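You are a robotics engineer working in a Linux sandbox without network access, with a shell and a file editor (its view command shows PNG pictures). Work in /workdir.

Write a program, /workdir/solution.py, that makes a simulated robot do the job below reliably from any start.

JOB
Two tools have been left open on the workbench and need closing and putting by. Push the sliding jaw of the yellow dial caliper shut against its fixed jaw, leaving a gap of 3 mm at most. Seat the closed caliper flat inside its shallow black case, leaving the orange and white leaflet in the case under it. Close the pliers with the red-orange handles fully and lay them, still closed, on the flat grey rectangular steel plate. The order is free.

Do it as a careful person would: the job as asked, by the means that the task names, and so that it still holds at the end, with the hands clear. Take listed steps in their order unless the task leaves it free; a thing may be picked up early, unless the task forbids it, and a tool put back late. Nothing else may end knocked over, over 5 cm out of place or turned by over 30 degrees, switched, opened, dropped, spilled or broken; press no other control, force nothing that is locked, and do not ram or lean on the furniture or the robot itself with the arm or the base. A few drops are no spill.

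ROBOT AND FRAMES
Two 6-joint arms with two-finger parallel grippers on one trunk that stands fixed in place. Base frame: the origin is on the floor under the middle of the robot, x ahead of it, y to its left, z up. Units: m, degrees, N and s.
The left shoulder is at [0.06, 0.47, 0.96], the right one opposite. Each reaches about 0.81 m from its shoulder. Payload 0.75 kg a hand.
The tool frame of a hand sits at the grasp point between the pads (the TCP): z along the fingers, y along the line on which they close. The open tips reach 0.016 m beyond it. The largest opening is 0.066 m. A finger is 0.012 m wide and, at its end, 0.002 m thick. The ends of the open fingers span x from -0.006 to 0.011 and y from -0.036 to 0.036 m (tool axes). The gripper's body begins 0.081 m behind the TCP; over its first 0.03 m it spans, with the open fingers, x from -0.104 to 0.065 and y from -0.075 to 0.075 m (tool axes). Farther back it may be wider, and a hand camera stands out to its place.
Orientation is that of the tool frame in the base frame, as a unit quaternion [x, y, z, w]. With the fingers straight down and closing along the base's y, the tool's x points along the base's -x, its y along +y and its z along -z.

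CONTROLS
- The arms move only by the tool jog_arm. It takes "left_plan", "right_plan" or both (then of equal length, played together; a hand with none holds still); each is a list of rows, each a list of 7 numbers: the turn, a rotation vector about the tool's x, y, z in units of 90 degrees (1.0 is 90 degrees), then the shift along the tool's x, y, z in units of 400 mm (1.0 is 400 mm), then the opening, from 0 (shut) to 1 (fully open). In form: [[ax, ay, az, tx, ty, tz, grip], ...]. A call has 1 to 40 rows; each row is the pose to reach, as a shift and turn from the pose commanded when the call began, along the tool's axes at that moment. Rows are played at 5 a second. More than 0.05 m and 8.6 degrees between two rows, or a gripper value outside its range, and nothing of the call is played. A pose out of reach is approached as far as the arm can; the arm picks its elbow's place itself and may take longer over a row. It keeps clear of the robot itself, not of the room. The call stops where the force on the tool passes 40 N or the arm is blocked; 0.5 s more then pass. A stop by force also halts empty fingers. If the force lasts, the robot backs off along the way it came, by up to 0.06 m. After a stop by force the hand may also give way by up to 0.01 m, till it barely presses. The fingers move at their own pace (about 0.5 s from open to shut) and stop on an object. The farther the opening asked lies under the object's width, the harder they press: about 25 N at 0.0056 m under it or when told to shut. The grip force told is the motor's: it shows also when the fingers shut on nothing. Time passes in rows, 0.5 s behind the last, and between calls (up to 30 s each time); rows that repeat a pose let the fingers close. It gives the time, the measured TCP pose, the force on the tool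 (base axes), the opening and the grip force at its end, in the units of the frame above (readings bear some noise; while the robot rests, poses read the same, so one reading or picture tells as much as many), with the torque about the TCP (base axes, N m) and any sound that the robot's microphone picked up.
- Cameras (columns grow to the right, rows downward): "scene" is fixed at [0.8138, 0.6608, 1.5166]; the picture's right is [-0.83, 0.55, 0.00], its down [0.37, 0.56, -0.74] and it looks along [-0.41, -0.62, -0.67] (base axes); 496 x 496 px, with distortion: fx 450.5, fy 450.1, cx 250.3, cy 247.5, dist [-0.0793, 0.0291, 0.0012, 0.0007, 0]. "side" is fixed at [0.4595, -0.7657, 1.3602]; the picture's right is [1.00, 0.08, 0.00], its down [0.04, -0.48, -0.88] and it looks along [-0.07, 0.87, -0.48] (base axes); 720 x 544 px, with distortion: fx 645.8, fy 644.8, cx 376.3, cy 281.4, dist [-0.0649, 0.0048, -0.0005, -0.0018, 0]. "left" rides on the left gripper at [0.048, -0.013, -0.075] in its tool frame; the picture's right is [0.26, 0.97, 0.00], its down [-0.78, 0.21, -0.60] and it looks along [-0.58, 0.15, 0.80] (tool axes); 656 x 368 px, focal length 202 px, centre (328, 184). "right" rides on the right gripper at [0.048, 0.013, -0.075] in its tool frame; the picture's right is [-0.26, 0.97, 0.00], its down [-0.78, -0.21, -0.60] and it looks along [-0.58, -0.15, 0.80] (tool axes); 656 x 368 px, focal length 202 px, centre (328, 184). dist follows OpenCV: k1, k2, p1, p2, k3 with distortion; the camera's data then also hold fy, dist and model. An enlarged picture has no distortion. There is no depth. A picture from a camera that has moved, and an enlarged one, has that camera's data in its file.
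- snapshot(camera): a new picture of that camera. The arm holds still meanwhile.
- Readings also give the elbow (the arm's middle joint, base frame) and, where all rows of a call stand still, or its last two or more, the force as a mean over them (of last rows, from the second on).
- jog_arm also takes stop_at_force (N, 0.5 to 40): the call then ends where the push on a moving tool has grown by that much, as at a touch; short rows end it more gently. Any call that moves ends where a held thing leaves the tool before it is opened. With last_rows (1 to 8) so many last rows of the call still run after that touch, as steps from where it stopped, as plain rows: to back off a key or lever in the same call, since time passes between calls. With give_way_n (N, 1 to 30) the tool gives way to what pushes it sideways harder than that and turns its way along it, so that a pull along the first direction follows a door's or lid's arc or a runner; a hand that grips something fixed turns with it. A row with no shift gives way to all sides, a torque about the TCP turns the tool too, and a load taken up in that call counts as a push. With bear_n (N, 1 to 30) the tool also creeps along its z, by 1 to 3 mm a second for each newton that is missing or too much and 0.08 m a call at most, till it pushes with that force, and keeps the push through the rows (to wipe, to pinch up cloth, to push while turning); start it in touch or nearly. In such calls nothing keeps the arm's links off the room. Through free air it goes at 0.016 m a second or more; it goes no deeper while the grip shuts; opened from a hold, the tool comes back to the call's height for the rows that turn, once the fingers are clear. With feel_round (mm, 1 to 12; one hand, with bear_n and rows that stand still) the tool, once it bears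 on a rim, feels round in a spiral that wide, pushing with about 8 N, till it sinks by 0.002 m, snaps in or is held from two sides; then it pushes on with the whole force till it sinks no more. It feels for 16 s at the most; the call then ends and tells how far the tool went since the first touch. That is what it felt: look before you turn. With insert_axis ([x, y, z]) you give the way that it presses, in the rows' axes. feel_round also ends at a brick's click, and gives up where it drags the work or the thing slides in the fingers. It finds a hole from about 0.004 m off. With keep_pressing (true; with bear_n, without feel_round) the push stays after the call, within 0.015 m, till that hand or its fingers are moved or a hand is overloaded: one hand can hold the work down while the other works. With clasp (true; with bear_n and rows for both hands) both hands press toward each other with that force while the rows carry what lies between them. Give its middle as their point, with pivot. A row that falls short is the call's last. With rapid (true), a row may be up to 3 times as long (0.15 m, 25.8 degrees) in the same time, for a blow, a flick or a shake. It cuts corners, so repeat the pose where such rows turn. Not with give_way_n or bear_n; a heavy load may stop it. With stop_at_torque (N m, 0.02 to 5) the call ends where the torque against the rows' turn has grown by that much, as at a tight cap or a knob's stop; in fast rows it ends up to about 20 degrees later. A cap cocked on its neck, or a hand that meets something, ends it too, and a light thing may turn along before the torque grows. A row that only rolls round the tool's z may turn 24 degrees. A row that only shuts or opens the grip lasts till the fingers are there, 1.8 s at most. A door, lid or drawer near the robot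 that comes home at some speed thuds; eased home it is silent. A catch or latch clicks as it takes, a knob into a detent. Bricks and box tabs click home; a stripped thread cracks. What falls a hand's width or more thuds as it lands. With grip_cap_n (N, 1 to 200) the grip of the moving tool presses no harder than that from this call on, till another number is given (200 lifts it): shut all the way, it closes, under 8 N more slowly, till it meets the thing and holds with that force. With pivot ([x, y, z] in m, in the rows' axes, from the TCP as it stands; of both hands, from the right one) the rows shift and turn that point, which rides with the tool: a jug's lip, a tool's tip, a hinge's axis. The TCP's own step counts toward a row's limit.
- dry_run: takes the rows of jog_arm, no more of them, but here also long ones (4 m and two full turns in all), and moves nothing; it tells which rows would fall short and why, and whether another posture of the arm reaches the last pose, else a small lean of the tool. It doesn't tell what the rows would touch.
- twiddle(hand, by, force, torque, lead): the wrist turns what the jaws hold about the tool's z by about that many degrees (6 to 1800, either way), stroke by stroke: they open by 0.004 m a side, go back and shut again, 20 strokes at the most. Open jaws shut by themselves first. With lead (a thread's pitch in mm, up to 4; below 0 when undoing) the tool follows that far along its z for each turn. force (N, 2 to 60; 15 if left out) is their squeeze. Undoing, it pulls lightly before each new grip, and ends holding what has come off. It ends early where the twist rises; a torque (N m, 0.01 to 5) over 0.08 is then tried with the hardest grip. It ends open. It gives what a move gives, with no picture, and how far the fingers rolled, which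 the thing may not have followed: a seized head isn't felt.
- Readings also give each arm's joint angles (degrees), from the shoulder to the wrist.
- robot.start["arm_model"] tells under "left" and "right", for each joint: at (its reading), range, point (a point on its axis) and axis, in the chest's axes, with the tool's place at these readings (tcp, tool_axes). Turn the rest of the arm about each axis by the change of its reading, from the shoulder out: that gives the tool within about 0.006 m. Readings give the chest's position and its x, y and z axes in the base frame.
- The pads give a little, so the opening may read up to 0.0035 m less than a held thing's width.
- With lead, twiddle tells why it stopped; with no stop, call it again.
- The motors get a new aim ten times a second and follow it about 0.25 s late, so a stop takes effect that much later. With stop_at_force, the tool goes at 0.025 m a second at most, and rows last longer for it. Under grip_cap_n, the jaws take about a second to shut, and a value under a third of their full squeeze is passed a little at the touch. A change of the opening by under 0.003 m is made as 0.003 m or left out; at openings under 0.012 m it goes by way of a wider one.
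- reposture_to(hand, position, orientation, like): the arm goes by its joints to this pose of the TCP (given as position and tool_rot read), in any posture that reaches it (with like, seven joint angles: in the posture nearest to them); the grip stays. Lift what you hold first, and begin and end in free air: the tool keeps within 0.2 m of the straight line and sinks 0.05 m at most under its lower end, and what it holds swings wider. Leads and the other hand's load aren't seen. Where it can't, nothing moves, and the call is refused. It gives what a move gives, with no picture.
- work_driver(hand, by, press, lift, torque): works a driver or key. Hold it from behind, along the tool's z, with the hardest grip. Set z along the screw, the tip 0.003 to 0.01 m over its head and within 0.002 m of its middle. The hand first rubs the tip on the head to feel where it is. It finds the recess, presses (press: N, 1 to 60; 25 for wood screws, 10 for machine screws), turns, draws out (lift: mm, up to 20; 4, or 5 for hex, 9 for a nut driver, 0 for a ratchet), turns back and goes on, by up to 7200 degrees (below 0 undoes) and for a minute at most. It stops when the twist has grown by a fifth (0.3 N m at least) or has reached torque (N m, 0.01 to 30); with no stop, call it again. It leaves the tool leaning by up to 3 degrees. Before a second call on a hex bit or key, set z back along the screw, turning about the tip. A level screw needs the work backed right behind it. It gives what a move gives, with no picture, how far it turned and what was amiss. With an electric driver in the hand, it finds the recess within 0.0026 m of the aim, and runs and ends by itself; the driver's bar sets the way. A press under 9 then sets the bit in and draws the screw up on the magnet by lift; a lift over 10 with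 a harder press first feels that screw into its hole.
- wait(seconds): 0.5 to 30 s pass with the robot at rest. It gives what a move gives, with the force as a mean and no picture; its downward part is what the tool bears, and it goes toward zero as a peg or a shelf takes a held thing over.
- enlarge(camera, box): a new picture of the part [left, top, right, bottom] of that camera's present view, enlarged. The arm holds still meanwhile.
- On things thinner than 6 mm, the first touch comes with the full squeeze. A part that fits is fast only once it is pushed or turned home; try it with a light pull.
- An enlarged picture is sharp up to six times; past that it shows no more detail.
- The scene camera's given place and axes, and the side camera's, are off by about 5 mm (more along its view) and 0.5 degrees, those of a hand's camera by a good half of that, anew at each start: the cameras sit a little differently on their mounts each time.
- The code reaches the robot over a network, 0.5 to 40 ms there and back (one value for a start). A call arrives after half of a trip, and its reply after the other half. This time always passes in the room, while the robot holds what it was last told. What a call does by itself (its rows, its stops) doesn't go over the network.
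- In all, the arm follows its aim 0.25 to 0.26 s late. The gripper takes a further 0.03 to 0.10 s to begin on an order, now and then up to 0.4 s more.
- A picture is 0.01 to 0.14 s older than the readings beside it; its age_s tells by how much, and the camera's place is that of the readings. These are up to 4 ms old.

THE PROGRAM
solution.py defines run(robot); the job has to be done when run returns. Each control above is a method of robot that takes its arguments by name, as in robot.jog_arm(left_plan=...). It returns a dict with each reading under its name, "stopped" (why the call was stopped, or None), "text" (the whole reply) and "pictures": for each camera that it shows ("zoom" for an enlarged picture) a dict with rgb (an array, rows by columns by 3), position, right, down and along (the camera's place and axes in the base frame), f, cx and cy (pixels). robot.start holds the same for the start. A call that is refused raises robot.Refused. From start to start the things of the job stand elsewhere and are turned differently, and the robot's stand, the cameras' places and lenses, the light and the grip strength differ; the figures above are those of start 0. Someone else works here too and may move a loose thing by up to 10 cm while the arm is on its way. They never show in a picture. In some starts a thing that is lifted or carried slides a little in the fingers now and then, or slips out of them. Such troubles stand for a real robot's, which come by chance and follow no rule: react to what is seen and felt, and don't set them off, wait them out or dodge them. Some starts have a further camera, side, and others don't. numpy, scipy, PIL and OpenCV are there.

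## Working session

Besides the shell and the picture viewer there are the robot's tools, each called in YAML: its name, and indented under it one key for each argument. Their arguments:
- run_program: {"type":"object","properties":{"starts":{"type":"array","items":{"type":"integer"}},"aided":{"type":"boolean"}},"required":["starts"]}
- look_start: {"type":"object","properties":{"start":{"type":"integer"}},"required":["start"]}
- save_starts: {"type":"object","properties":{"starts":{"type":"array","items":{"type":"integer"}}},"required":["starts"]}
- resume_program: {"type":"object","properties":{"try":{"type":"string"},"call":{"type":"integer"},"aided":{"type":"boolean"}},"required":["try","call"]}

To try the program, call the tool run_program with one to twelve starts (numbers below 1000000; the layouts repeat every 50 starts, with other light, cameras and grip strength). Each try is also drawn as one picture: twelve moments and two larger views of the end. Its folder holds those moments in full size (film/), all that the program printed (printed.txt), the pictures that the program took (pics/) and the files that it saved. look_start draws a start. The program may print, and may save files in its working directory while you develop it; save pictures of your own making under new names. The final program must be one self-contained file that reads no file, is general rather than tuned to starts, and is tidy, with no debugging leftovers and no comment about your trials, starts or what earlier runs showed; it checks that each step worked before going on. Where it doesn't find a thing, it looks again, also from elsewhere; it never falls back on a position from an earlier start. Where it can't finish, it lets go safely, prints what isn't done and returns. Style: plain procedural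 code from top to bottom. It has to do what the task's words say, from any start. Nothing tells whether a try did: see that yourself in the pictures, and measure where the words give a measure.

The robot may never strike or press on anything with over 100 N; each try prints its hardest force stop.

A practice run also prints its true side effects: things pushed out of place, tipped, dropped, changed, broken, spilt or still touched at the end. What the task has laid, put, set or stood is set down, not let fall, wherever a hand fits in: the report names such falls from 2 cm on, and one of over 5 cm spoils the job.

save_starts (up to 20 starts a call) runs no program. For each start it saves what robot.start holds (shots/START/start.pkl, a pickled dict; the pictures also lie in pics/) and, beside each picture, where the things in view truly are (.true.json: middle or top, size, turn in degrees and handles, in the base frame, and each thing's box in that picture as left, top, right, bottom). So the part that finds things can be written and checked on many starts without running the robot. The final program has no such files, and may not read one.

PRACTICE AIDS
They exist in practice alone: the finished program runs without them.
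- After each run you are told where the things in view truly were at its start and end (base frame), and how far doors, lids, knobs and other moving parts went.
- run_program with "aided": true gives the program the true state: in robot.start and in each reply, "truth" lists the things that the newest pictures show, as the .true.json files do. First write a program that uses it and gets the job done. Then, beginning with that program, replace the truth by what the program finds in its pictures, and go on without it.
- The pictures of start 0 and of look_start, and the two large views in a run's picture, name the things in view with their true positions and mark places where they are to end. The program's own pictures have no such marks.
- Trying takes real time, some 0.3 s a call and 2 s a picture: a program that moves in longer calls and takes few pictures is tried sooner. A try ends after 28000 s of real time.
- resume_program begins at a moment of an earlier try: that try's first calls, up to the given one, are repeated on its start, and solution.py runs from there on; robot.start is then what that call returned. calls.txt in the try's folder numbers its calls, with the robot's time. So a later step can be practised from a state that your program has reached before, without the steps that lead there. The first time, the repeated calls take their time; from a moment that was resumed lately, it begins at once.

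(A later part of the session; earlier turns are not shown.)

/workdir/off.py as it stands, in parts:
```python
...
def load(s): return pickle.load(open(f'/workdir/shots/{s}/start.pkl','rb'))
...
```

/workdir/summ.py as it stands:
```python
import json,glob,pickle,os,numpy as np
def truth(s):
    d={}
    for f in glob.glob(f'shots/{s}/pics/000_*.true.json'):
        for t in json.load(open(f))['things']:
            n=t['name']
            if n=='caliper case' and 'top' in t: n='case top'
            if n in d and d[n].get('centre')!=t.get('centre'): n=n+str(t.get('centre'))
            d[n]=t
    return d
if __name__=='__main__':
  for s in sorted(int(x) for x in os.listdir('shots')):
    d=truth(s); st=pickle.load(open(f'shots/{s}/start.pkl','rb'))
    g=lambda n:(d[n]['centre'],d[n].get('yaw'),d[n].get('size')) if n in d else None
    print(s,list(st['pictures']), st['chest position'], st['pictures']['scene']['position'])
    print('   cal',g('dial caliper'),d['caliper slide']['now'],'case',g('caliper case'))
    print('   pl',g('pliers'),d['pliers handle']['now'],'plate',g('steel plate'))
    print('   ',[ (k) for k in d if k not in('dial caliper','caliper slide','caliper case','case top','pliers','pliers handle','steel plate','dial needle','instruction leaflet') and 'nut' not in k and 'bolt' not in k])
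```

```bash
cd /workdir && ls && ls src runs && cat src/a_geom.py src/b_models.py
```

```text
base.py
fiterr.py
mk.py
mont.py
off.py
pics
rect.py
runs
shots
solution.py
src
start0
stic.py
stic2.py
summ.py
t_cal.py
t_find.py
t_finger.py
t_shape.py
t_shape2.py
truepose.py
v
views.pkl
runs:
003_start0
004_start10
004_start2
005_start2

src:
a_geom.py
b_models.py
c_calib.py
d_find.py
"""Shut a dial caliper and seat it in its case; shut a pair of pliers and lay them on a steel plate.

The scene camera maps the grain of the bench top. Each hand picture is matched against that map, which
tells where the hand truly is and calibrates the arms and the scene camera as the work goes on.
Things are found by fitting the outlines of simple solid models to the pictures.
Lengths are in metres, angles in degrees, poses are 4 x 4 matrices in the base frame.
"""
import cv2
import numpy as np
from scipy.optimize import least_squares
from scipy.spatial.transform import Rotation

MM = 0.001
BENCH = 0.86                                    # height of the bench top
AREA = (0.18, 0.88, -0.50, 0.56)                # the part of the bench that is looked at: x from, to, y from, to
SIDE = {"left": 1, "right": -1}
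UPPER_ARM, FOREARM, WRIST_TO_TCP = 0.3059, 0.300, 0.200
TIPS = np.array([0.0035, 0, 0.016])             # the point between the fingertips, in the tool frame
FULL_OPENING = 0.066


# ---------------------------------------------------------------- geometry

def rotation(vector):
    return Rotation.from_rotvec(vector, degrees=True).as_matrix()


def rotation_vector(matrix):
    return Rotation.from_matrix(matrix[:3, :3]).as_rotvec(degrees=True)


def frame(position=(0, 0, 0), turn=(0, 0, 0)):
    pose = np.eye(4)
    pose[:3, :3] = rotation(turn)
    pose[:3, 3] = position
    return pose


def displaced(pose, shift=(0, 0, 0), turn=(0, 0, 0)):
    """The pose shifted along, and turned in place about, the base axes."""
    result = pose.copy()
    result[:3, :3] = rotation(turn) @ pose[:3, :3]
    result[:3, 3] += shift
    return result


def raised(pose, height):
    return displaced(pose, (0, 0, height))


def transform(pose, points):
    return np.asarray(points, float) @ pose[:3, :3].T + pose[:3, 3]


def heading(vector):
    return np.degrees(np.arctan2(vector[1], vector[0]))


def wrapped(angle, period=360):
    return (angle + period / 2) % period - period / 2


def flat_pose(x, y, yaw, z=BENCH):
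    return frame((x, y, z), (0, 0, yaw))


def tool_pose(tips, yaw, lean=0.0):
    """The fingers point down at `tips`, with the hand camera behind them as seen along `yaw`.

    A positive lean points the fingers ahead and lowers the camera's side of the hand."""
    return frame(tips, (0, 0, yaw)) @ frame(turn=(0, 180 - lean, 0)) @ frame(-TIPS)


def tips_of(tool):
    return transform(tool, TIPS)


# ---------------------------------------------------------------- cameras

def given_pose(picture):
    pose = np.eye(4)
    pose[:3, :3] = Rotation.from_matrix(np.stack([picture[k] for k in ("right", "down", "along")], 1)).as_matrix()
    pose[:3, 3] = picture["position"]
    return pose


def make_view(picture, pose, hidden=()):
    """A picture with its camera's pose and the solids that hide part of it."""
    lens = np.array([[picture["f"], 0, picture["cx"] - 0.5], [0, picture["f"], picture["cy"] - 0.5], [0, 0, 1]])
    return {"rgb": np.ascontiguousarray(picture["rgb"]), "lens": lens, "pose": pose, "hidden": hidden, "maps": {}}


def project(view, points):
    """Pixels and depths of points."""
    local = (np.asarray(points, float) - view["pose"][:3, 3]) @ view["pose"][:3, :3]
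    depth = local[..., 2]
    return (local @ view["lens"].T)[..., :2] / np.maximum(depth, 1e-4)[..., None], depth


def plane_to_picture(lens, pose, z=BENCH):
    """Homography from (x, y) on a level plane to pixels."""
    return lens @ pose[:3, :3].T @ np.column_stack([(1, 0, 0), (0, 1, 0), np.array([0, 0, z]) - pose[:3, 3]])


def apply_homography(matrix, points):
    mapped = np.asarray(points, float) @ matrix[:, :2].T + matrix[:, 2]
    return mapped[..., :2] / mapped[..., 2:]


def grid_to_plane(area, cell):
    return np.array([[cell, 0, area[0]], [0, cell, area[2]], [0, 0, 1]])


def unwarp(image, homography, size):
    """The image resampled on a grid, and each cell's distance from the image's border (0 outside)."""
    height, width = image.shape[:2]
    columns, rows = np.meshgrid(np.arange(size[0]), np.arange(size[1]))
    mapped = (np.stack([columns, rows], -1) @ homography[:, :2].T + homography[:, 2]).astype(np.float32)
    u, v = np.moveaxis(mapped[..., :2] / np.maximum(mapped[..., 2:], 1e-4), -1, 0)
    inside = np.minimum(np.minimum(u, width - 1 - u), np.minimum(v, height - 1 - v))
    return cv2.remap(image, u, v, cv2.INTER_LINEAR), np.maximum(inside, 0) * (mapped[..., 2] > 0)


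def top_view(views, area, cell, z=BENCH):
    """The views blended into one picture from above (columns along x, rows along y), and where it is known."""
    size = (int((area[1] - area[0]) / cell), int((area[3] - area[2]) / cell))
    total, weight = np.zeros((size[1], size[0], 3), np.float32), np.zeros((size[1], size[0]), np.float32)
    for view in views:
        homography = plane_to_picture(view["lens"], view["pose"], z) @ grid_to_plane(area, cell)
        image, inside = unwarp(view["rgb"], homography, size)
        total += image * inside[..., None] ** 2
        weight += inside ** 2
    return total / np.maximum(weight, 1e-6)[..., None], weight > 0


def colour_map(rgb, colour):
    """How strongly each pixel shows one of the models' colours."""
    red, green, blue = np.moveaxis(rgb.astype(np.float32), -1, 0)
    total = red + green + blue + 30
    if colour == "yellow":
        return (green - blue - 0.5 * np.maximum(red - 1.45 * green, 0)) / total * 5
    if colour == "red":
        return (red - green) / total * 2.5
    if colour == "grey":
        return (blue - red) / total * 5 + 0.6 * np.abs(np.log(total / np.percentile(total, 65)))
    if colour == "white":
        return np.log(total) * 0.6
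    return -np.log(total) * 0.6


# ---------------------------------------------------------------- solid models
# A model is a list of (colour, corners of a convex solid), lowest first, in the thing's own frame,
# whose origin lies on the surface that it rests on. The figures in this section are in millimetres.

def prism(outline, low, high):
    return np.array([(x, y, z) for z in (low, high) for x, y in outline], float) * MM


def block(x0, x1, y0, y1, low, high):
    return prism([(x0, y0), (x1, y0), (x1, y1), (x0, y1)], low, high)


def circle(x, y, radius, corners=24):
    angles = np.linspace(0, 2 * np.pi, corners, endpoint=False)
    return np.column_stack([x + radius * np.cos(angles), y + radius * np.sin(angles)])


def caliper_model(gap):
    """x runs along the beam from the fixed jaw to the tail; the jaws point to -y."""
    face = -96.5 + gap / MM
    model = [("yellow", block(x, x + 50.75, 9.6, 25.2, 1.5, 5.1)) for x in np.arange(4) * 50.75 - 96.5]
    return model + [
        ("yellow", block(106.5, 112, 9.6, 25.2, 0, 6.5)),
        ("yellow", prism([(-112.5, 32), (-96.5, 32), (-96.5, -32), (-100.6, -32), (-112.5, -0.4)], 0, 6.5)),
        ("yellow", prism([(face, 6.5), (face + 16.3, 6.5), (face + 3.5, -32), (face, -32)], 0, 6.5)),
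        ("plain", block(face, face + 58, 6.5, 28.5, 0.5, 7.5)),
        ("plain", prism(circle(face + 51, 30.5, 6, 8), 1, 7)),
        ("plain", prism(circle(face + 26, 14.6, 20), 7.5, 12)),
        ("white", prism(circle(face + 26, 14.6, 18.4), 12, 12.1))]


def pliers_model(gap):
    """The origin lies under the pivot, x points to the nose, and `gap` is the angle between the halves."""
    spine = [(-28.5, 8.5, 5.9), (-42, 9.6, 7), (-62, 13.2, 6.2), (-90, 13.3, 6.1), (-112, 10.2, 4.9), (-116, 9.8, 2.7)]
    rings = [np.array([(x, y + radius * c, 6.5 + radius * s) for c, s in circle(0, 0, 1, 12)]) * MM
             for x, y, radius in spine]
    steel, handles = [], []
    for side in (1, -1):
        half = frame(turn=(0, 0, -side * gap / 2)) @ np.diag([1, side, 1, 1])
        jaw = prism([(0, 0), (36.2, 0), (36.2, -3.7), (11.8, -11.4), (0, -11.1)], 3, 10)
        steel += [("plain", transform(half, solid)) for solid in (jaw, block(-29, 0, -3, 10, 2, 11))]
        guard = prism([(-28.3, 8), (-29, 21), (-45.8, 13.7)], 2.3, 10.7)
        handles += [("red", transform(half, solid)) for solid in [*map(np.vstack, zip(rings, rings[1:])), guard]]
    return steel + handles


def case_model(_):
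    corner = circle(0, 0, 8.5, 16)[:5] + (113, 35.5)
    end = np.vstack([corner, corner * (1, -1), [(81, 44), (81, -44)]])
    solids = [block(x, x + 54, -44, 44, 4, 10.7) for x in (-81, -27, 27)]
    solids += [prism(end * (side, 1), 4, 10.7) for side in (1, -1)]
    return [("black", solid) for solid in solids]


def plate_model(_):
    return [("grey", block(x, x + 80, y, y + 55, 5.5, 6)) for x in (-80, 0) for y in (-55, 0)]


def finger_model(opening):
    """The ends of the two fingers in the tool frame."""
    inner = opening / MM / 2
    waist = block(-11.9, 14.2, inner + 2.9, inner + 16.2, -15, -15)
    end = np.vstack([block(-1.3, 8.3, inner, inner + 1.6, 16, 16), waist])
    root = np.vstack([waist, block(-17, 18, inner + 3, inner + 26, -30, -30)])
    return [(colour, solid * (1, side, 1)) for colour, solid in (("black", end), ("hidden", root)) for side in (1, -1)]


MODELS = {"caliper": caliper_model, "pliers": pliers_model, "case": case_model, "plate": plate_model}


# ---------------------------------------------------------------- fitting outlines

COLOURS = ("yellow", "white", "red", "black", "grey", "plain", "hidden")


def placed(model, pose):
    return [(colour, transform(pose, corners)) for colour, corners in model]


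def all_corners(model):
    return np.vstack([corners for _, corners in model])


def outline_samples(view, model):
    """Points on the visible outlines: their two corners, the share between these, the normal and the colour."""
    height, width = view["rgb"].shape[:2]
    labels = np.full((height, width), 255, np.uint8)
    samples, offset = [], 0
    for colour, corners in model + [("hidden", solid) for solid in view["hidden"]]:
        pixels, depth = project(view, corners)
        offset += len(corners)
        if depth.min() < 0.012:
            continue
        hull = cv2.convexHull(pixels.astype(np.float32), returnPoints=False).ravel()
        cv2.fillConvexPoly(labels, np.round(pixels[hull] * 16).astype(np.int32), COLOURS.index(colour), shift=4)
        if colour in ("plain", "hidden"):
            continue
        for first, second in zip(hull, np.roll(hull, -1)):
            edge = pixels[second] - pixels[first]
            length = np.hypot(*edge)
            if length > 1:
                count = int(min(np.ceil(length / 4), 80))
                share = (np.arange(count) + 0.5) / count
                samples.append(np.column_stack([
                    share, np.tile([first + offset - len(corners), second + offset - len(corners),
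                                    edge[1] / length, -edge[0] / length, COLOURS.index(colour)], (count, 1))]))
    table = np.vstack(samples) if samples else np.zeros((0, 6))
    found = {"share": table[:, :1], "ends": table[:, 1:3].astype(int), "normal": table[:, 3:5],
             "colour": table[:, 5].astype(int)}
    pixels = sample_pixels(view, found, all_corners(model))
    keep = np.all((pixels > 3) & (pixels < (width - 4, height - 4)), axis=1)
    for step in (-2, 2):
        u, v = np.clip(np.round(pixels + step * found["normal"]), 0, (width - 1, height - 1)).astype(int).T
        same = labels[v, u] == found["colour"]
        keep &= same if step < 0 else ~same & (labels[v, u] != COLOURS.index("hidden"))
    return {key: value[keep] for key, value in found.items()}


def sample_pixels(view, samples, corners):
    ends = corners[samples["ends"]]
    return project(view, ends[:, 0] + samples["share"] * (ends[:, 1] - ends[:, 0]))[0]


def nearest_edges(view, samples, pixels, reach):
    """How far along its normal each sample's colour ends, and how clear that edge is (0 to 1)."""
    steps = np.arange(-np.ceil(reach) - 2, np.ceil(reach) + 2.1, 0.5)
    line = (pixels[:, None] + steps[None, :, None] * samples["normal"][:, None]).astype(np.float32)
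    profile = np.zeros(line.shape[:2], np.float32)
    for index in np.unique(samples["colour"]):
        colour, chosen = COLOURS[index], samples["colour"] == index
        if colour not in view["maps"]:
            view["maps"][colour] = colour_map(cv2.GaussianBlur(view["rgb"].astype(np.float32), (0, 0), 0.7), colour)
        profile[chosen] = cv2.remap(view["maps"][colour], line[chosen, :, 0], line[chosen, :, 1], cv2.INTER_LINEAR,
                                    borderMode=cv2.BORDER_REPLICATE)
    fall, steps = profile[:, :-4] - profile[:, 4:], steps[2:-2]
    before, middle, after = fall[:, :-2], fall[:, 1:-1], fall[:, 2:]
    merit = np.sqrt(np.clip(middle, 0, None)) * ((middle >= before) & (middle > after))
    best = np.argmax(merit * np.exp(-0.5 * (steps[1:-1] / reach) ** 2), axis=1)
    before, middle, after, merit = (a[np.arange(len(best)), best] for a in (before, middle, after, merit))
    between = np.clip(0.5 * (before - after) / np.minimum(before - 2 * middle + after, -1e-6), -0.5, 0.5)
    return steps[1:-1][best] + 0.5 * between, np.clip(middle / 0.06 - 1, 0, 1) * (merit > 0)


def fit_outlines(views, build, spread, search):
    """Fit the values of `build` (0 at first, expected within `spread`) to the views.

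    Returns the values, the share of the visible outline that lies on edges, and that outline's length."""
    spread = np.array(spread, float)
    values = np.zeros(len(spread))
    share = length = 0.0
    reaches = [search] + [r for r in (12 * MM, 8 * MM, 5 * MM, 3 * MM, 2 * MM) if r < search] + [1.2 * MM] * 3
    for reach in reaches:
        model = build(values * spread)
        corners = all_corners(model)
        nudged = [all_corners(build((values + 0.01 * unit) * spread)) for unit in np.eye(len(spread))]
        slopes, misses, weights, scales, sizes = [], [], [], [], []
        for view in views:
            samples = outline_samples(view, model)
            if len(samples["share"]) == 0:
                continue
            pixels = sample_pixels(view, samples, corners)
            pixel_size = project(view, corners[samples["ends"][:, 0]])[1] / view["lens"][0, 0]
            reach_pixels = np.clip(reach / np.median(pixel_size), 2.0, 40)
            miss, weight = nearest_edges(view, samples, pixels, reach_pixels)
            slopes.append(np.column_stack([((sample_pixels(view, samples, other) - pixels) * samples["normal"]).sum(1)
                                           for other in nudged]) / 0.01)
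            misses.append(miss)
            weights.append(weight)
            scales.append(np.full(len(miss), reach_pixels / 3))
            sizes.append(pixel_size)
        if not slopes:
            return values * spread, 0.0, 0.0
        slope, miss, weight, scale, size = map(np.concatenate, (slopes, misses, weights, scales, sizes))
        step = np.zeros(len(spread))
        for widen in (3, 2, 1.5, 1, 1, 1):
            trust = 0.3 * weight / (1 + ((miss - slope @ step) / (scale * widen)) ** 2) ** 2 / scale ** 2
            step = np.linalg.solve(slope.T * trust @ slope + np.eye(len(spread)), slope.T @ (trust * miss) - values)
        values += step
        share = np.mean(weight * (np.abs(miss - slope @ step) < np.maximum(1.2, 1.2 * MM / size)))
        length = 4 * size.sum()
    return values * spread, share, length


def fit_thing(views, name, guess, search=6 * MM, loose=False):
    """Fit a thing that lies level or, if `loose`, may be at any height and slant."""
    gap_spread = {"caliper": 0.03, "pliers": 15}.get(name, 1e-6)
    free = [5 * MM, 6, 6] if loose else [1e-6] * 3

    def pose_of(values):
        return displaced(guess["pose"], values[[0, 1, 4]], values[[5, 6, 2]])

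    values, share, length = fit_outlines(
        views, lambda v: placed(MODELS[name](guess["gap"] + v[3]), pose_of(v)),
        [0.02, 0.02, 10, gap_spread] + free, search)
    return {"pose": pose_of(values), "gap": guess["gap"] + values[3], "share": share, "length": length}
```

```bash
cd /workdir && cat src/c_calib.py src/d_find.py off.py t_find.py base.py
```

```text
# ---------------------------------------------------------------- where the hands truly are
# The errors are: shift and turn of the scene camera (6), then for each arm the offsets of its joints (6)
# and the shift and turn of its hand (6). The play of a hand (6) is what is left over in its last picture.

ERROR_SPREAD = np.array([8 * MM] * 3 + [0.6] * 3 + ([0.7, 0.7, 0.8, 2, 2, 3] + [2.5 * MM] * 3 + [0.7] * 3) * 2)
PLAY_SPREAD = np.array([0.7 * MM] * 3 + [0.15] * 3)
MAP_CELL = 0.7 * MM
PATCH = 18                                      # half the width of a matched patch of grain, in cells


def read_pose(reading, hand):
    pose = frame(reading[hand + "_position"])
    pose[:3, :3] = Rotation.from_quat(reading[hand + "_tool_rot"]).as_matrix()
    return pose


def joint_motions(job, hand):
    """Shift of the TCP and turn of the tool per degree of each joint, as the arm stands."""
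    model, angles = job["arm_model"][hand], job["reading"][hand + "_joint angles"]
    chain, tcp, motions = frame(job["reading"]["chest position"]), job["reading"][hand + "_position"], []
    for joint in (0, 1, 3, 4, 5, 6):
        axis, point = np.array(model["axis"][joint]), np.array(model["point"][joint])
        along = chain[:3, :3] @ axis
        motions.append(np.r_[np.radians(np.cross(along, tcp - transform(chain, point))), along])
        chain = chain @ frame(point, axis * (angles[joint] - model["at"][joint])) @ frame(-point)
    return np.array(motions)


def corrected_tool(pose, motions, hand, errors, play):
    own = errors[6:18] if hand == "left" else errors[18:30]
    change = own[:6] @ motions + play
    return displaced(pose @ frame(own[6:9], own[9:]), change[:3], change[3:])


def true_tool(job, hand):
    return corrected_tool(read_pose(job["reading"], hand), joint_motions(job, hand), hand, job["errors"],
                          job["play"][hand])


def true_scene_pose(job, errors):
    return displaced(job["scene_pose"], errors[:3], errors[3:6])


def finger_shadows(opening):
    """Solids in the tool frame that cover the fingers generously."""
    inner = opening / MM / 2 - 0.5
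    finger = np.vstack([block(-3, 10, inner, inner + 4, 17, 17), block(-15, 17, inner + 2, inner + 21, -20, -20)])
    root = np.vstack([block(-15, 17, inner + 2, inner + 21, -20, -20), block(-23, 22, inner + 3, inner + 50, -42, -42)])
    knuckle = block(-36, 14, inner + 3, inner + 60, -40, -72)
    return [solid * (1, side, 1) for solid in (finger, root, knuckle) for side in (1, -1)]


def hand_view(job, hand, picture):
    tool = true_tool(job, hand)
    hidden = [transform(tool, solid) for solid in finger_shadows(job["reading"][hand + "_opening"])]
    return make_view(picture, tool @ job["mount"][hand], hidden)


def calibrate_mount(job, hand, picture):
    """Set the hand camera's place from where it sees the open fingertips."""
    view = make_view(picture, job["mount"][hand])
    fingers = finger_model(job["reading"][hand + "_opening"])
    shift, share, _ = fit_outlines([view], lambda v: placed(fingers, frame(v)), [5 * MM] * 3, 12 * MM)
    if share > 0.6:
        job["mount"][hand] = displaced(job["mount"][hand], -shift)
    return share > 0.6


def grain(image):
    grey = np.log(image.astype(np.float32).mean(-1) + 5)
    return np.clip(cv2.GaussianBlur(grey, (0, 0), 1) - cv2.GaussianBlur(grey, (0, 0), 5), -0.05, 0.05)


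def looks_like_wood(image):
    red, green, blue = np.moveaxis(cv2.GaussianBlur(image.astype(np.float32), (0, 0), 1.5) + 3, -1, 0)
    return (red > 55) & (blue > 0.33 * red) & (blue < 0.92 * red) & (green > 0.6 * red)


def map_to_bench(job, errors):
    """Homography from the cells of the grain map to true places on the bench."""
    given, true = (plane_to_picture(np.eye(3), pose) for pose in (job["scene_pose"], true_scene_pose(job, errors)))
    return np.linalg.solve(true, given) @ grid_to_plane(AREA, MAP_CELL)


def match_grain(job, view, search):
    """Cells of the grain map and the pixels of the view that show the same spots."""
    homography = plane_to_picture(view["lens"], view["pose"]) @ map_to_bench(job, job["errors"])
    height, width = job["grain"].shape
    image, inside = unwarp(view["rgb"], homography, (width, height))
    usable = cv2.erode((looks_like_wood(image) & (inside > 1)).astype(np.uint8), np.ones((2 * PATCH + 5,) * 2))
    seen, border = grain(image), PATCH + search
    cells = np.array([(u, v) for u in range(border, width - border, 12) for v in range(border, height - border, 12)
                      if usable[v, u]]).reshape(-1, 2)
    distance = np.linalg.norm(apply_homography(map_to_bench(job, job["errors"]), cells) - view["pose"][:2, 3], axis=1)
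    cells = cells[distance < 2 * (view["pose"][2, 3] - BENCH)]
    pairs = []
    for u, v in cells[::len(cells) // 200 + 1]:
        scores = cv2.matchTemplate(job["grain"][v - border:v + border + 1, u - border:u + border + 1],
                                   seen[v - PATCH:v + PATCH + 1, u - PATCH:u + PATCH + 1], cv2.TM_CCOEFF_NORMED)
        _, best, _, (i, j) = cv2.minMaxLoc(scores)
        if best > 0.4 and 0 < min(i, j) and max(i, j) < 2 * search:
            fine = [0.5 * (a - b) / min(a - 2 * best + b, -1e-6)
                    for a, b in (scores[j, [i - 1, i + 1]], scores[[j - 1, j + 1], i])]
            pairs.append((u, v, u + i - search + fine[0], v + j - search + fine[1]))
    pairs = np.array(pairs, float).reshape(-1, 4)
    if len(pairs) >= 15:
        _, agree = cv2.findHomography(pairs[:, :2].copy(), pairs[:, 2:].copy(), cv2.RANSAC, 1 + search / 25)
        if agree is not None and agree.sum() >= max(15, 0.35 * len(pairs)):
            pairs = pairs[agree.ravel() > 0]
            return pairs[:, 2:], apply_homography(homography, pairs[:, :2])
    return None


def locate_hand(job, hand, picture):
    """Improve the errors and the hand's play by a picture of its camera. Tells whether the grain matched."""
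    pose, motions = read_pose(job["reading"], hand), joint_motions(job, hand)
    before, information = job["errors"], job["information"]
    root, values = np.linalg.cholesky(information).T, np.zeros(36)
    job["play"][hand] = np.zeros(6)
    matched = False
    for search in (20 if job["fixes"][hand] > 2 else 55, 4):
        view = hand_view(job, hand, picture)
        match = match_grain(job, view, search)
        if match is None:
            break
        cells, pixels = match

        def misses(v):
            errors = before + v[:30] * ERROR_SPREAD
            camera = corrected_tool(pose, motions, hand, errors, v[30:] * PLAY_SPREAD) @ job["mount"][hand]
            expected = apply_homography(plane_to_picture(view["lens"], camera) @ map_to_bench(job, errors), cells)
            miss = (expected - pixels).ravel()
            miss = miss / (1 + (miss / 1.5) ** 2) ** 0.25 * min(2.0, 10 / np.sqrt(len(cells)))
            return np.r_[root @ v[:30], v[30:], miss]

        result = least_squares(misses, values, method="lm", max_nfev=1200)
        values, matched = result.x, True
        job["errors"], job["play"][hand] = before + values[:30] * ERROR_SPREAD, values[30:] * PLAY_SPREAD
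        job["information"] = np.linalg.inv(np.linalg.inv(result.jac.T @ result.jac)[:30, :30])
    job["fixes"][hand] += matched
    return matched


# ---------------------------------------------------------------- finding things on the bench

SEARCH_CELL = 2 * MM
GAPS = {"caliper": (0.06, 0.03, 0.0), "pliers": (30, 15, 0), "case": (0,), "plate": (0,)}
SURE = {"caliper": 0.6, "pliers": 0.6, "case": 0.5, "plate": 0.5}       # share of an outline that has to match


def likeness(image, known, name):
    """From 0 to 1: how much each cell of a top view stands out from the wood in the way that the thing does."""
    wood = np.median(image[known & looks_like_wood(image)], axis=0)

    def above_wood(colour, full):
        return np.clip((colour_map(image, colour) - colour_map(wood, colour)) / full, 0, 1)

    if name == "caliper":
        return above_wood("yellow", 0.4)
    if name == "pliers":
        return above_wood("red", 0.7)
    red, _, blue = np.moveaxis(image / wood, -1, 0)
    bluer = np.log((blue + 0.02) / (red + 0.02))
    if name == "case":
        return np.maximum(np.clip(bluer / 0.35, 0, 1), np.maximum(above_wood("red", 0.4), above_wood("black", 0.7)))
    return np.clip(bluer / 0.2, 0, 1) * np.clip(2.4 - 3 * bluer, 0, 1) * np.clip(red / 0.15 - 1, 0, 1)


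def stencil(name, gap, yaw):
    """Weights that give the mean likeness on the thing less the mean likeness round it."""
    half = int(0.14 / SEARCH_CELL)
    shape, body = np.zeros((2, 2 * half + 1, 2 * half + 1), np.uint8)
    for colour, corners in placed(MODELS[name](gap), flat_pose(0, 0, yaw)):
        hull = cv2.convexHull(np.round((corners[:, :2] / SEARCH_CELL + half) * 16).astype(np.int32))
        cv2.fillConvexPoly(shape, hull, int(colour not in ("plain", "white")), shift=4)
        cv2.fillConvexPoly(body, hull, 1, shift=4)
    round_it = cv2.dilate(body, np.ones((11, 11))) - cv2.dilate(shape, np.ones((3, 3))) > 0
    return (shape / shape.sum() - round_it / round_it.sum()).astype(np.float32)


def likely_places(views, name, count=4):
    """The best few guesses at where a thing lies."""
    image, known = top_view(views, AREA, SEARCH_CELL, BENCH + 6 * MM)
    if not np.any(known & looks_like_wood(image)):
        return []
    like = (likeness(image, known, name) * known).astype(np.float32)
    found = []
    for gap in GAPS[name]:
        for yaw in np.arange(0, 180 if name in ("case", "plate") else 360, 4.0):
            scores = cv2.filter2D(like, -1, stencil(name, gap, yaw), borderType=cv2.BORDER_CONSTANT)
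            for _ in range(2):
                _, score, _, cell = cv2.minMaxLoc(scores)
                cv2.circle(scores, cell, 25, 0, -1)
                x, y = apply_homography(grid_to_plane(AREA, SEARCH_CELL), cell)
                found.append({"pose": flat_pose(x, y, yaw), "gap": gap, "score": score})
    best = []
    for guess in sorted(found, key=lambda g: -g["score"]):
        if len(best) < count and guess["score"] > 0.12 and not any(alike(guess, other, name) for other in best):
            best.append(guess)
    return best


def alike(one, other, name, distance=0.015, angle=15):
    period = 180 if name in ("case", "plate") else 360
    return (np.linalg.norm((one["pose"] - other["pose"])[:2, 3]) < distance
            and abs(wrapped(heading(one["pose"][:, 0]) - heading(other["pose"][:, 0]), period)) < angle)


import glob,pickle,time,json,sys
exec(''.join(open(f).read() for f in sorted(glob.glob('/workdir/src/[a-y]_*.py'))))
np.set_printoptions(precision=2,suppress=True,linewidth=170)
def overlay(view,model,scale=2,crop=True):
    s=outline_samples(view,model); px=sample_pixels(view,s,all_corners(model))
    im=cv2.resize(view['rgb'][:,:,::-1],None,fx=scale,fy=scale,interpolation=cv2.INTER_CUBIC); im=(255*(im/255)**0.7).astype(np.uint8)
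    for p in (px+0.5)*scale-0.5: cv2.circle(im,(int(p[0]*16),int(p[1]*16)),14,(255,255,0),-1,cv2.LINE_AA,4)
    if crop and len(px):
        a=np.maximum((px.min(0)-12)*scale,0).astype(int); b=((px.max(0)+12)*scale).astype(int); im=im[a[1]:b[1],a[0]:b[0]]
    return im
def load(s): return pickle.load(open(f'/workdir/shots/{s}/start.pkl','rb'))
def new_job_off(r):
    job={'reading':r,'arm_model':r['arm_model'],'errors':np.zeros(30),'information':np.eye(30),'play':{h:np.zeros(6) for h in SIDE},'fixes':{h:0 for h in SIDE},'scene_pose':given_pose(r['pictures']['scene']),'mount':{h:np.linalg.inv(read_pose(r,h))@given_pose(r['pictures'][h]) for h in SIDE}}
    return job
from off import *
from summ import truth
def undist(c):
    K=np.array([[c['f'],0,c['cx']-.5],[0,c['fy'],c['cy']-.5],[0,0,1]]); K2=K.copy();K2[1,1]=c['f']
    return dict(c,rgb=cv2.undistort(c['rgb'],K,np.array(c['dist']),None,K2))
N={'caliper':'dial caliper','case':'caliper case','plate':'steel plate','pliers':'pliers'}
for s in range(40):
    r=load(s); T=truth(s); c=undist(r['pictures'][sys.argv[1]]); v=make_view(c,given_pose(c)); line=f'{s:2d} '
    for n in N:
        L=likely_places([v],n); 
        if N[n] not in T: line+=f' | {n} notruth {L[0]["score"]:.2f}'; continue
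        t=T[N[n]]; P=flat_pose(*t['centre'][:2],t['yaw'])
        if n=='pliers': P=flat_pose(*T['pliers handle']['pivot'][:2],t['yaw']-15)
        k=[i for i,g in enumerate(L) if alike(g,{'pose':P},n,0.03,10)]
        oth=[g['score'] for g in L if not alike(g,{'pose':P},n,0.07,200)]
        line+=f' | {n[:3]} {k[0] if k else "X"} {L[0]["score"]:.2f} {max(oth+[0]):.2f}'
    print(line)
import numpy as np, pickle, cv2
from scipy.spatial.transform import Rotation as Rot

def pose(r,h):
    return np.array(r[h+'_position']), Rot.from_quat(r[h+'_tool_rot']).as_matrix()
def rows_to(p0,R0,p1,R1,g,step=0.03,ang=7):
    d=R0.T@(p1-p0); w=Rot.from_matrix(R0.T@R1).as_rotvec(degrees=True)
    n=int(max(1,np.ceil(np.linalg.norm(d)/step),np.ceil(np.linalg.norm(w)/ang)))
    return [list(w*k/n/90)+list(d*k/n/0.4)+[g] for k in range(1,n+1)]
def down(yaw,lean=0,roll=0):
    return Rot.from_euler('z',yaw,degrees=True).as_matrix()@np.diag([-1.,1,-1])@Rot.from_euler('YX',[-lean,roll],degrees=True).as_matrix()
def proj(c,P):
    d=np.asarray(P)-c['position']; z=d@c['along']
    return np.stack([c['cx']+c['f']*(d@c['right'])/z,c['cy']+c['f']*(d@c['down'])/z],-1)
```

```bash
cd /workdir && cat solution.py; cat summ.py mk.py; cat shots/0/pics/*scene*.true.json | head -c 3500
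```

```text
import numpy as np, pickle, cv2
from scipy.spatial.transform import Rotation as Rot

def pose(r,h):
    return np.array(r[h+'_position']), Rot.from_quat(r[h+'_tool_rot']).as_matrix()
def rows_to(p0,R0,p1,R1,g,step=0.03,ang=7):
    d=R0.T@(p1-p0); w=Rot.from_matrix(R0.T@R1).as_rotvec(degrees=True)
    n=int(max(1,np.ceil(np.linalg.norm(d)/step),np.ceil(np.linalg.norm(w)/ang)))
    return [list(w*k/n/90)+list(d*k/n/0.4)+[g] for k in range(1,n+1)]
def down(yaw,lean=0,roll=0):
    return Rot.from_euler('z',yaw,degrees=True).as_matrix()@np.diag([-1.,1,-1])@Rot.from_euler('YX',[-lean,roll],degrees=True).as_matrix()
def proj(c,P):
    d=np.asarray(P)-c['position']; z=d@c['along']
    return np.stack([c['cx']+c['f']*(d@c['right'])/z,c['cy']+c['f']*(d@c['down'])/z],-1)
def run(robot):
    log=[]; r=robot.start; rng=np.random.default_rng(0)
    h='right'; cp,cR=pose(r,h); log.append((cp,cR,r))
    def go(p,R,g=1):
        nonlocal r,cp,cR
        r=robot.jog_arm(right_plan=rows_to(cp,cR,np.array(p),R,g)); cp,cR=np.array(p),R
        r2=robot.wait(seconds=0.5); r3=robot.wait(seconds=2)
        for x in (r,r2,r3): x.pop('truth',None)
        log.append((cp,cR,r,r2,r3))
    P=np.array([0.38,-0.15,0.97]); R=down(90,20)
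    for k in range(8):
        go(P+rng.uniform(-.05,.05,3),Rot.from_rotvec(rng.uniform(-10,10,3),degrees=True).as_matrix()@R); go(P,R)
    for k in range(10): go(P+[0,0,-.002*k],R)
    for k in range(10): go(P+[0,0,-.018+.002*k],R)
    for k in range(12):
        go([rng.uniform(.3,.48),rng.uniform(-.25,-.08),rng.uniform(.93,1.0)],down(rng.uniform(-60,90),rng.uniform(0,25)))
    log.append(robot.dry_run(right_plan=[[0,0,0,-1,0,0,1]])['text'])
    pickle.dump(log,open('log.pkl','wb'))
import json,glob,pickle,os,numpy as np
def truth(s):
    d={}
    for f in glob.glob(f'shots/{s}/pics/000_*.true.json'):
        for t in json.load(open(f))['things']:
            n=t['name']
            if n=='caliper case' and 'top' in t: n='case top'
            if n in d and d[n].get('centre')!=t.get('centre'): n=n+str(t.get('centre'))
            d[n]=t
    return d
if __name__=='__main__':
  for s in sorted(int(x) for x in os.listdir('shots')):
    d=truth(s); st=pickle.load(open(f'shots/{s}/start.pkl','rb'))
    g=lambda n:(d[n]['centre'],d[n].get('yaw'),d[n].get('size')) if n in d else None
    print(s,list(st['pictures']), st['chest position'], st['pictures']['scene']['position'])
    print('   cal',g('dial caliper'),d['caliper slide']['now'],'case',g('caliper case'))
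    print('   pl',g('pliers'),d['pliers handle']['now'],'plate',g('steel plate'))
    print('   ',[ (k) for k in d if k not in('dial caliper','caliper slide','caliper case','case top','pliers','pliers handle','steel plate','dial needle','instruction leaflet') and 'nut' not in k and 'bolt' not in k])
import cv2,sys,numpy as np
def mont(files,out,cols=2,w=None):
    ims=[cv2.imread(f) if isinstance(f,str) else f for f in files]
    if w: ims=[cv2.resize(i,(w,int(i.shape[0]*w/i.shape[1])),interpolation=cv2.INTER_AREA if w<i.shape[1] else cv2.INTER_CUBIC) for i in ims]
    W=max(i.shape[1] for i in ims)
    rows=[]
    for k in range(0,len(ims),cols):
        H=max(i.shape[0] for i in ims[k:k+cols])
        row=np.zeros((H,W*cols,3),np.uint8)
        for j,i in enumerate(ims[k:k+cols]): row[:i.shape[0],j*W:j*W+i.shape[1]]=i
        rows.append(row)
    cv2.imwrite(out,np.vstack(rows))
if __name__=='__main__':
    mont(sys.argv[3:],sys.argv[1],int(sys.argv[2]))
{"time_s": 0.0, "things": [{"name": "caliper slide", "centre": [0.403, -0.165, 0.866], "handles": [[0.405, -0.183, 0.868]], "moves": "slides", "axis": [-0.09, -1.0, 0.0], "now": 0.06, "shut_open": [0.0, 0.135], "box": [191, 185, 225, 201]}, {"name": "dial caliper", "centre": [0.388, -0.175, 0.863], "size": [0.225, 0.065, 0.007], "yaw": -95.0, "tilt": 0, "foot_top_z": [0.86, 0.867], "box": [181, 168, 237, 219]}, {"name": "caliper case", "top": [0.544, -0.169, 0.864], "size": [0.237, 0.082], "yaw": -90.0}, {"name": "pliers handle", "centre": [0.395, 0.182, 0.866], "handles": [[0.371, 0.183, 0.866]], "moves": "turns", "axis": [0.0, 0.0, -1.0], "pivot": [0.444, 0.18, 0.866], "now": 30.0, "shut_open": [0.0, 32.0], "box": [256, 259, 316, 296]}, {"name": "pliers", "centre": [0.416, 0.151, 0.866], "size": [0.155, 0.034, 0.013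], "yaw": 38.0, "tilt": 0, "foot_top_z": [0.86, 0.873], "box": [266, 246, 284, 301]}, {"name": "steel plate", "centre": [0.756, 0.279, 0.863], "size": [0.16, 0.11, 0.006], "yaw": 93.0, "tilt": 0, "foot_top_z": [0.86, 0.866], "box": [92, 353, 202, 471]}, {"name": "dial needle", "centre": [0.408, -0.167, 0.873], "moves": "turns", "axis": [0.0, 0.0, -1.0], "pivot": [0.404, -0.166, 0.872], "now": 2160.0, "shut_open": [0.0, 360.0]}, {"name": "instruction leaflet", "centre": [0.552, -0.136, 0.864], "corners": [[0.59, -0.2, 0.864], [0.59, -0.073, 0.864], [0.514, -0.073, 0.864], [0.514, -0.2, 0.865]], "top_z": 0.865, "own_corners": [[0.59, -0.2, 0.864], [0.59, -0.073, 0.864], [0.514, -0.073, 0.864], [0.514, -0.2, 0.865]], "lies_open": 1.0, "box": [128, 201, 180, 242]}, {"name": "caliper case", "centre": [0.544, -0.169, 0.865], "size": [0.243, 0.088, 0.011], "yaw": -90.0, "tilt": 0, "foot_top_z": [0.86, 0.871], "box": [116, 180, 191, 248]}, {"name": "big nut", "centre": [0.4, 0.43, 0.864], "size": [0.019, 0.016, 0.008], "yaw": -50.0, "tilt": 0, "foot_top_z": [0.86, 0.868], "box": [373, 361, 385, 373]}, {"name": "wire brush", "centre": [0.606, 0.22, 0.88], "size": [0.266, 0.03, 0.04], "yaw": -88.0, "tilt": 0, "foot_top_z": [0.86, 0.9], "handles": [[0.603, 0.296, 0.893]], "box": [168, 280, 258, 388]}, {"name": "big nut", "centre": [0.51, 0.435, 0.864], "size": [0.019, 0.016, 0.008], "yaw": -90.0, "tilt": 0, "foot_top_z": [0.86, 0.868], "box": [325, 397, 337, 410]}, {"name": "long bolt", "centre": [0.442, 0.481, 0.865], "size": [0.045, 0.015, 0.013], "yaw": 20.0, "tilt": 3, "foot_top_z": [0.858, 0.873], "box": [374, 389, 394, 416]}, {"name": "big nut", "centre": [0.492, 0.455, 0.864], "size": [0.019, 0.016, 0.008], "yaw": -70.0, "tilt": 0, "foot_top_z": [0.86, 0.868], "box": [342, 401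, 354, 414]}, {"name": "hammer", "centre": [0.648, -0.14, 0.876], "size": [0.31, 0.106, 0.031], "yaw": -93.0, "tilt": 0, "foot_top_z": [0.86, 0.891], "handles": [[0.652, -0.07, 0.873]], "box": [73, 186, 144, 279]}, {"name": "long bolt", "centre": [0.548, 0.468, 0.865], "size": [0.045, 0.015, 0.013], "yaw": -98.0, "tilt": 3, "foot_top_z": [0.858, 0.873], "box": [316, 418, 339, 448]}]}
```

View /workdir/start0/pics/000_scene.png

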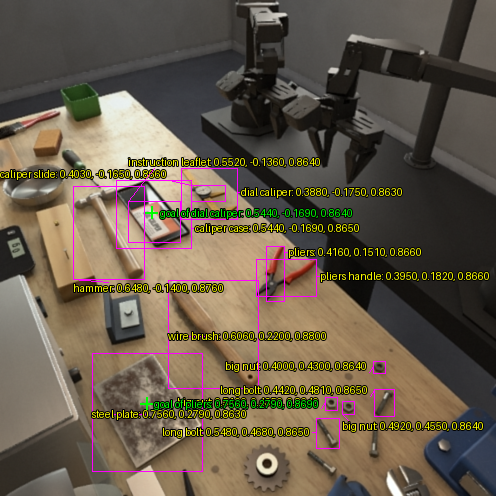

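```bash
cd /workdir && python -c "
from off import *
r=load(0)
for h in SIDE:
    m=r['arm_model'][h]
    for k in m: print(h,k,np.round(np.array(m[k]),4).tolist())
from summ import truth
for s in range(40):
    T=truth(s); c=T['dial caliper'];k=T.get('caliper case',{});p=T['pliers'];pl=T.get('steel plate',{})
    print(s,c['centre'][:2],c['yaw'],k.get('centre',[0,0])[:2],k.get('yaw'),T['pliers handle']['pivot'][:2],p['yaw']-15,pl.get('centre',[0,0])[:2],pl.get('yaw'), load(s)['chest position'])
"
```

```text
left at [49.75, 4.56, 0.0, 79.05, 0.06, 97.13, 49.77]
left range [[-175.0, 175.0], [-104.0, 70.0], [0.0, 0.0], [2.0, 178.0], [-175.0, 175.0], [-105.0, 126.0], [-175.0, 175.0]]
left point [[0.06, 0.47, -0.048], [0.06, 0.47, 0.0], [0.06, 0.47, 0.0], [0.1138, 0.4065, 0.2943], [0.2422, 0.2548, 0.3166], [0.3064, 0.1789, 0.3277], [0.3054, 0.1799, 0.2229]]
left axis [[0.0, 0.0, -1.0], [0.7633, 0.6461, 0.0], [0.0, 0.0, 0.0], [0.7633, 0.6461, 0.0], [-0.6421, 0.7585, -0.1112], [0.7634, 0.646, -0.001], [0.0092, -0.0093, 0.9999]]Traceback (most recent call last):
    return bound(*args, **kwds)
numpy._core._exceptions._UFuncOutputCastingError: Cannot cast ufunc 'multiply' output from dtype('float64') to dtype('bool') with casting rule 'same_kind'

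During handling of the above exception, another exception occurred:

Traceback (most recent call last):
  File "<string>", line 6, in <module>
    for k in m: print(h,k,np.round(np.array(m[k]),4).tolist())
                          ~~~~~~~~^^^^^^^^^^^^^^^^^^
numpy._core._exceptions._UFuncOutputCastingError: Cannot cast ufunc 'multiply' output from dtype('float64') to dtype('bool') with casting rule 'same_kind'
```

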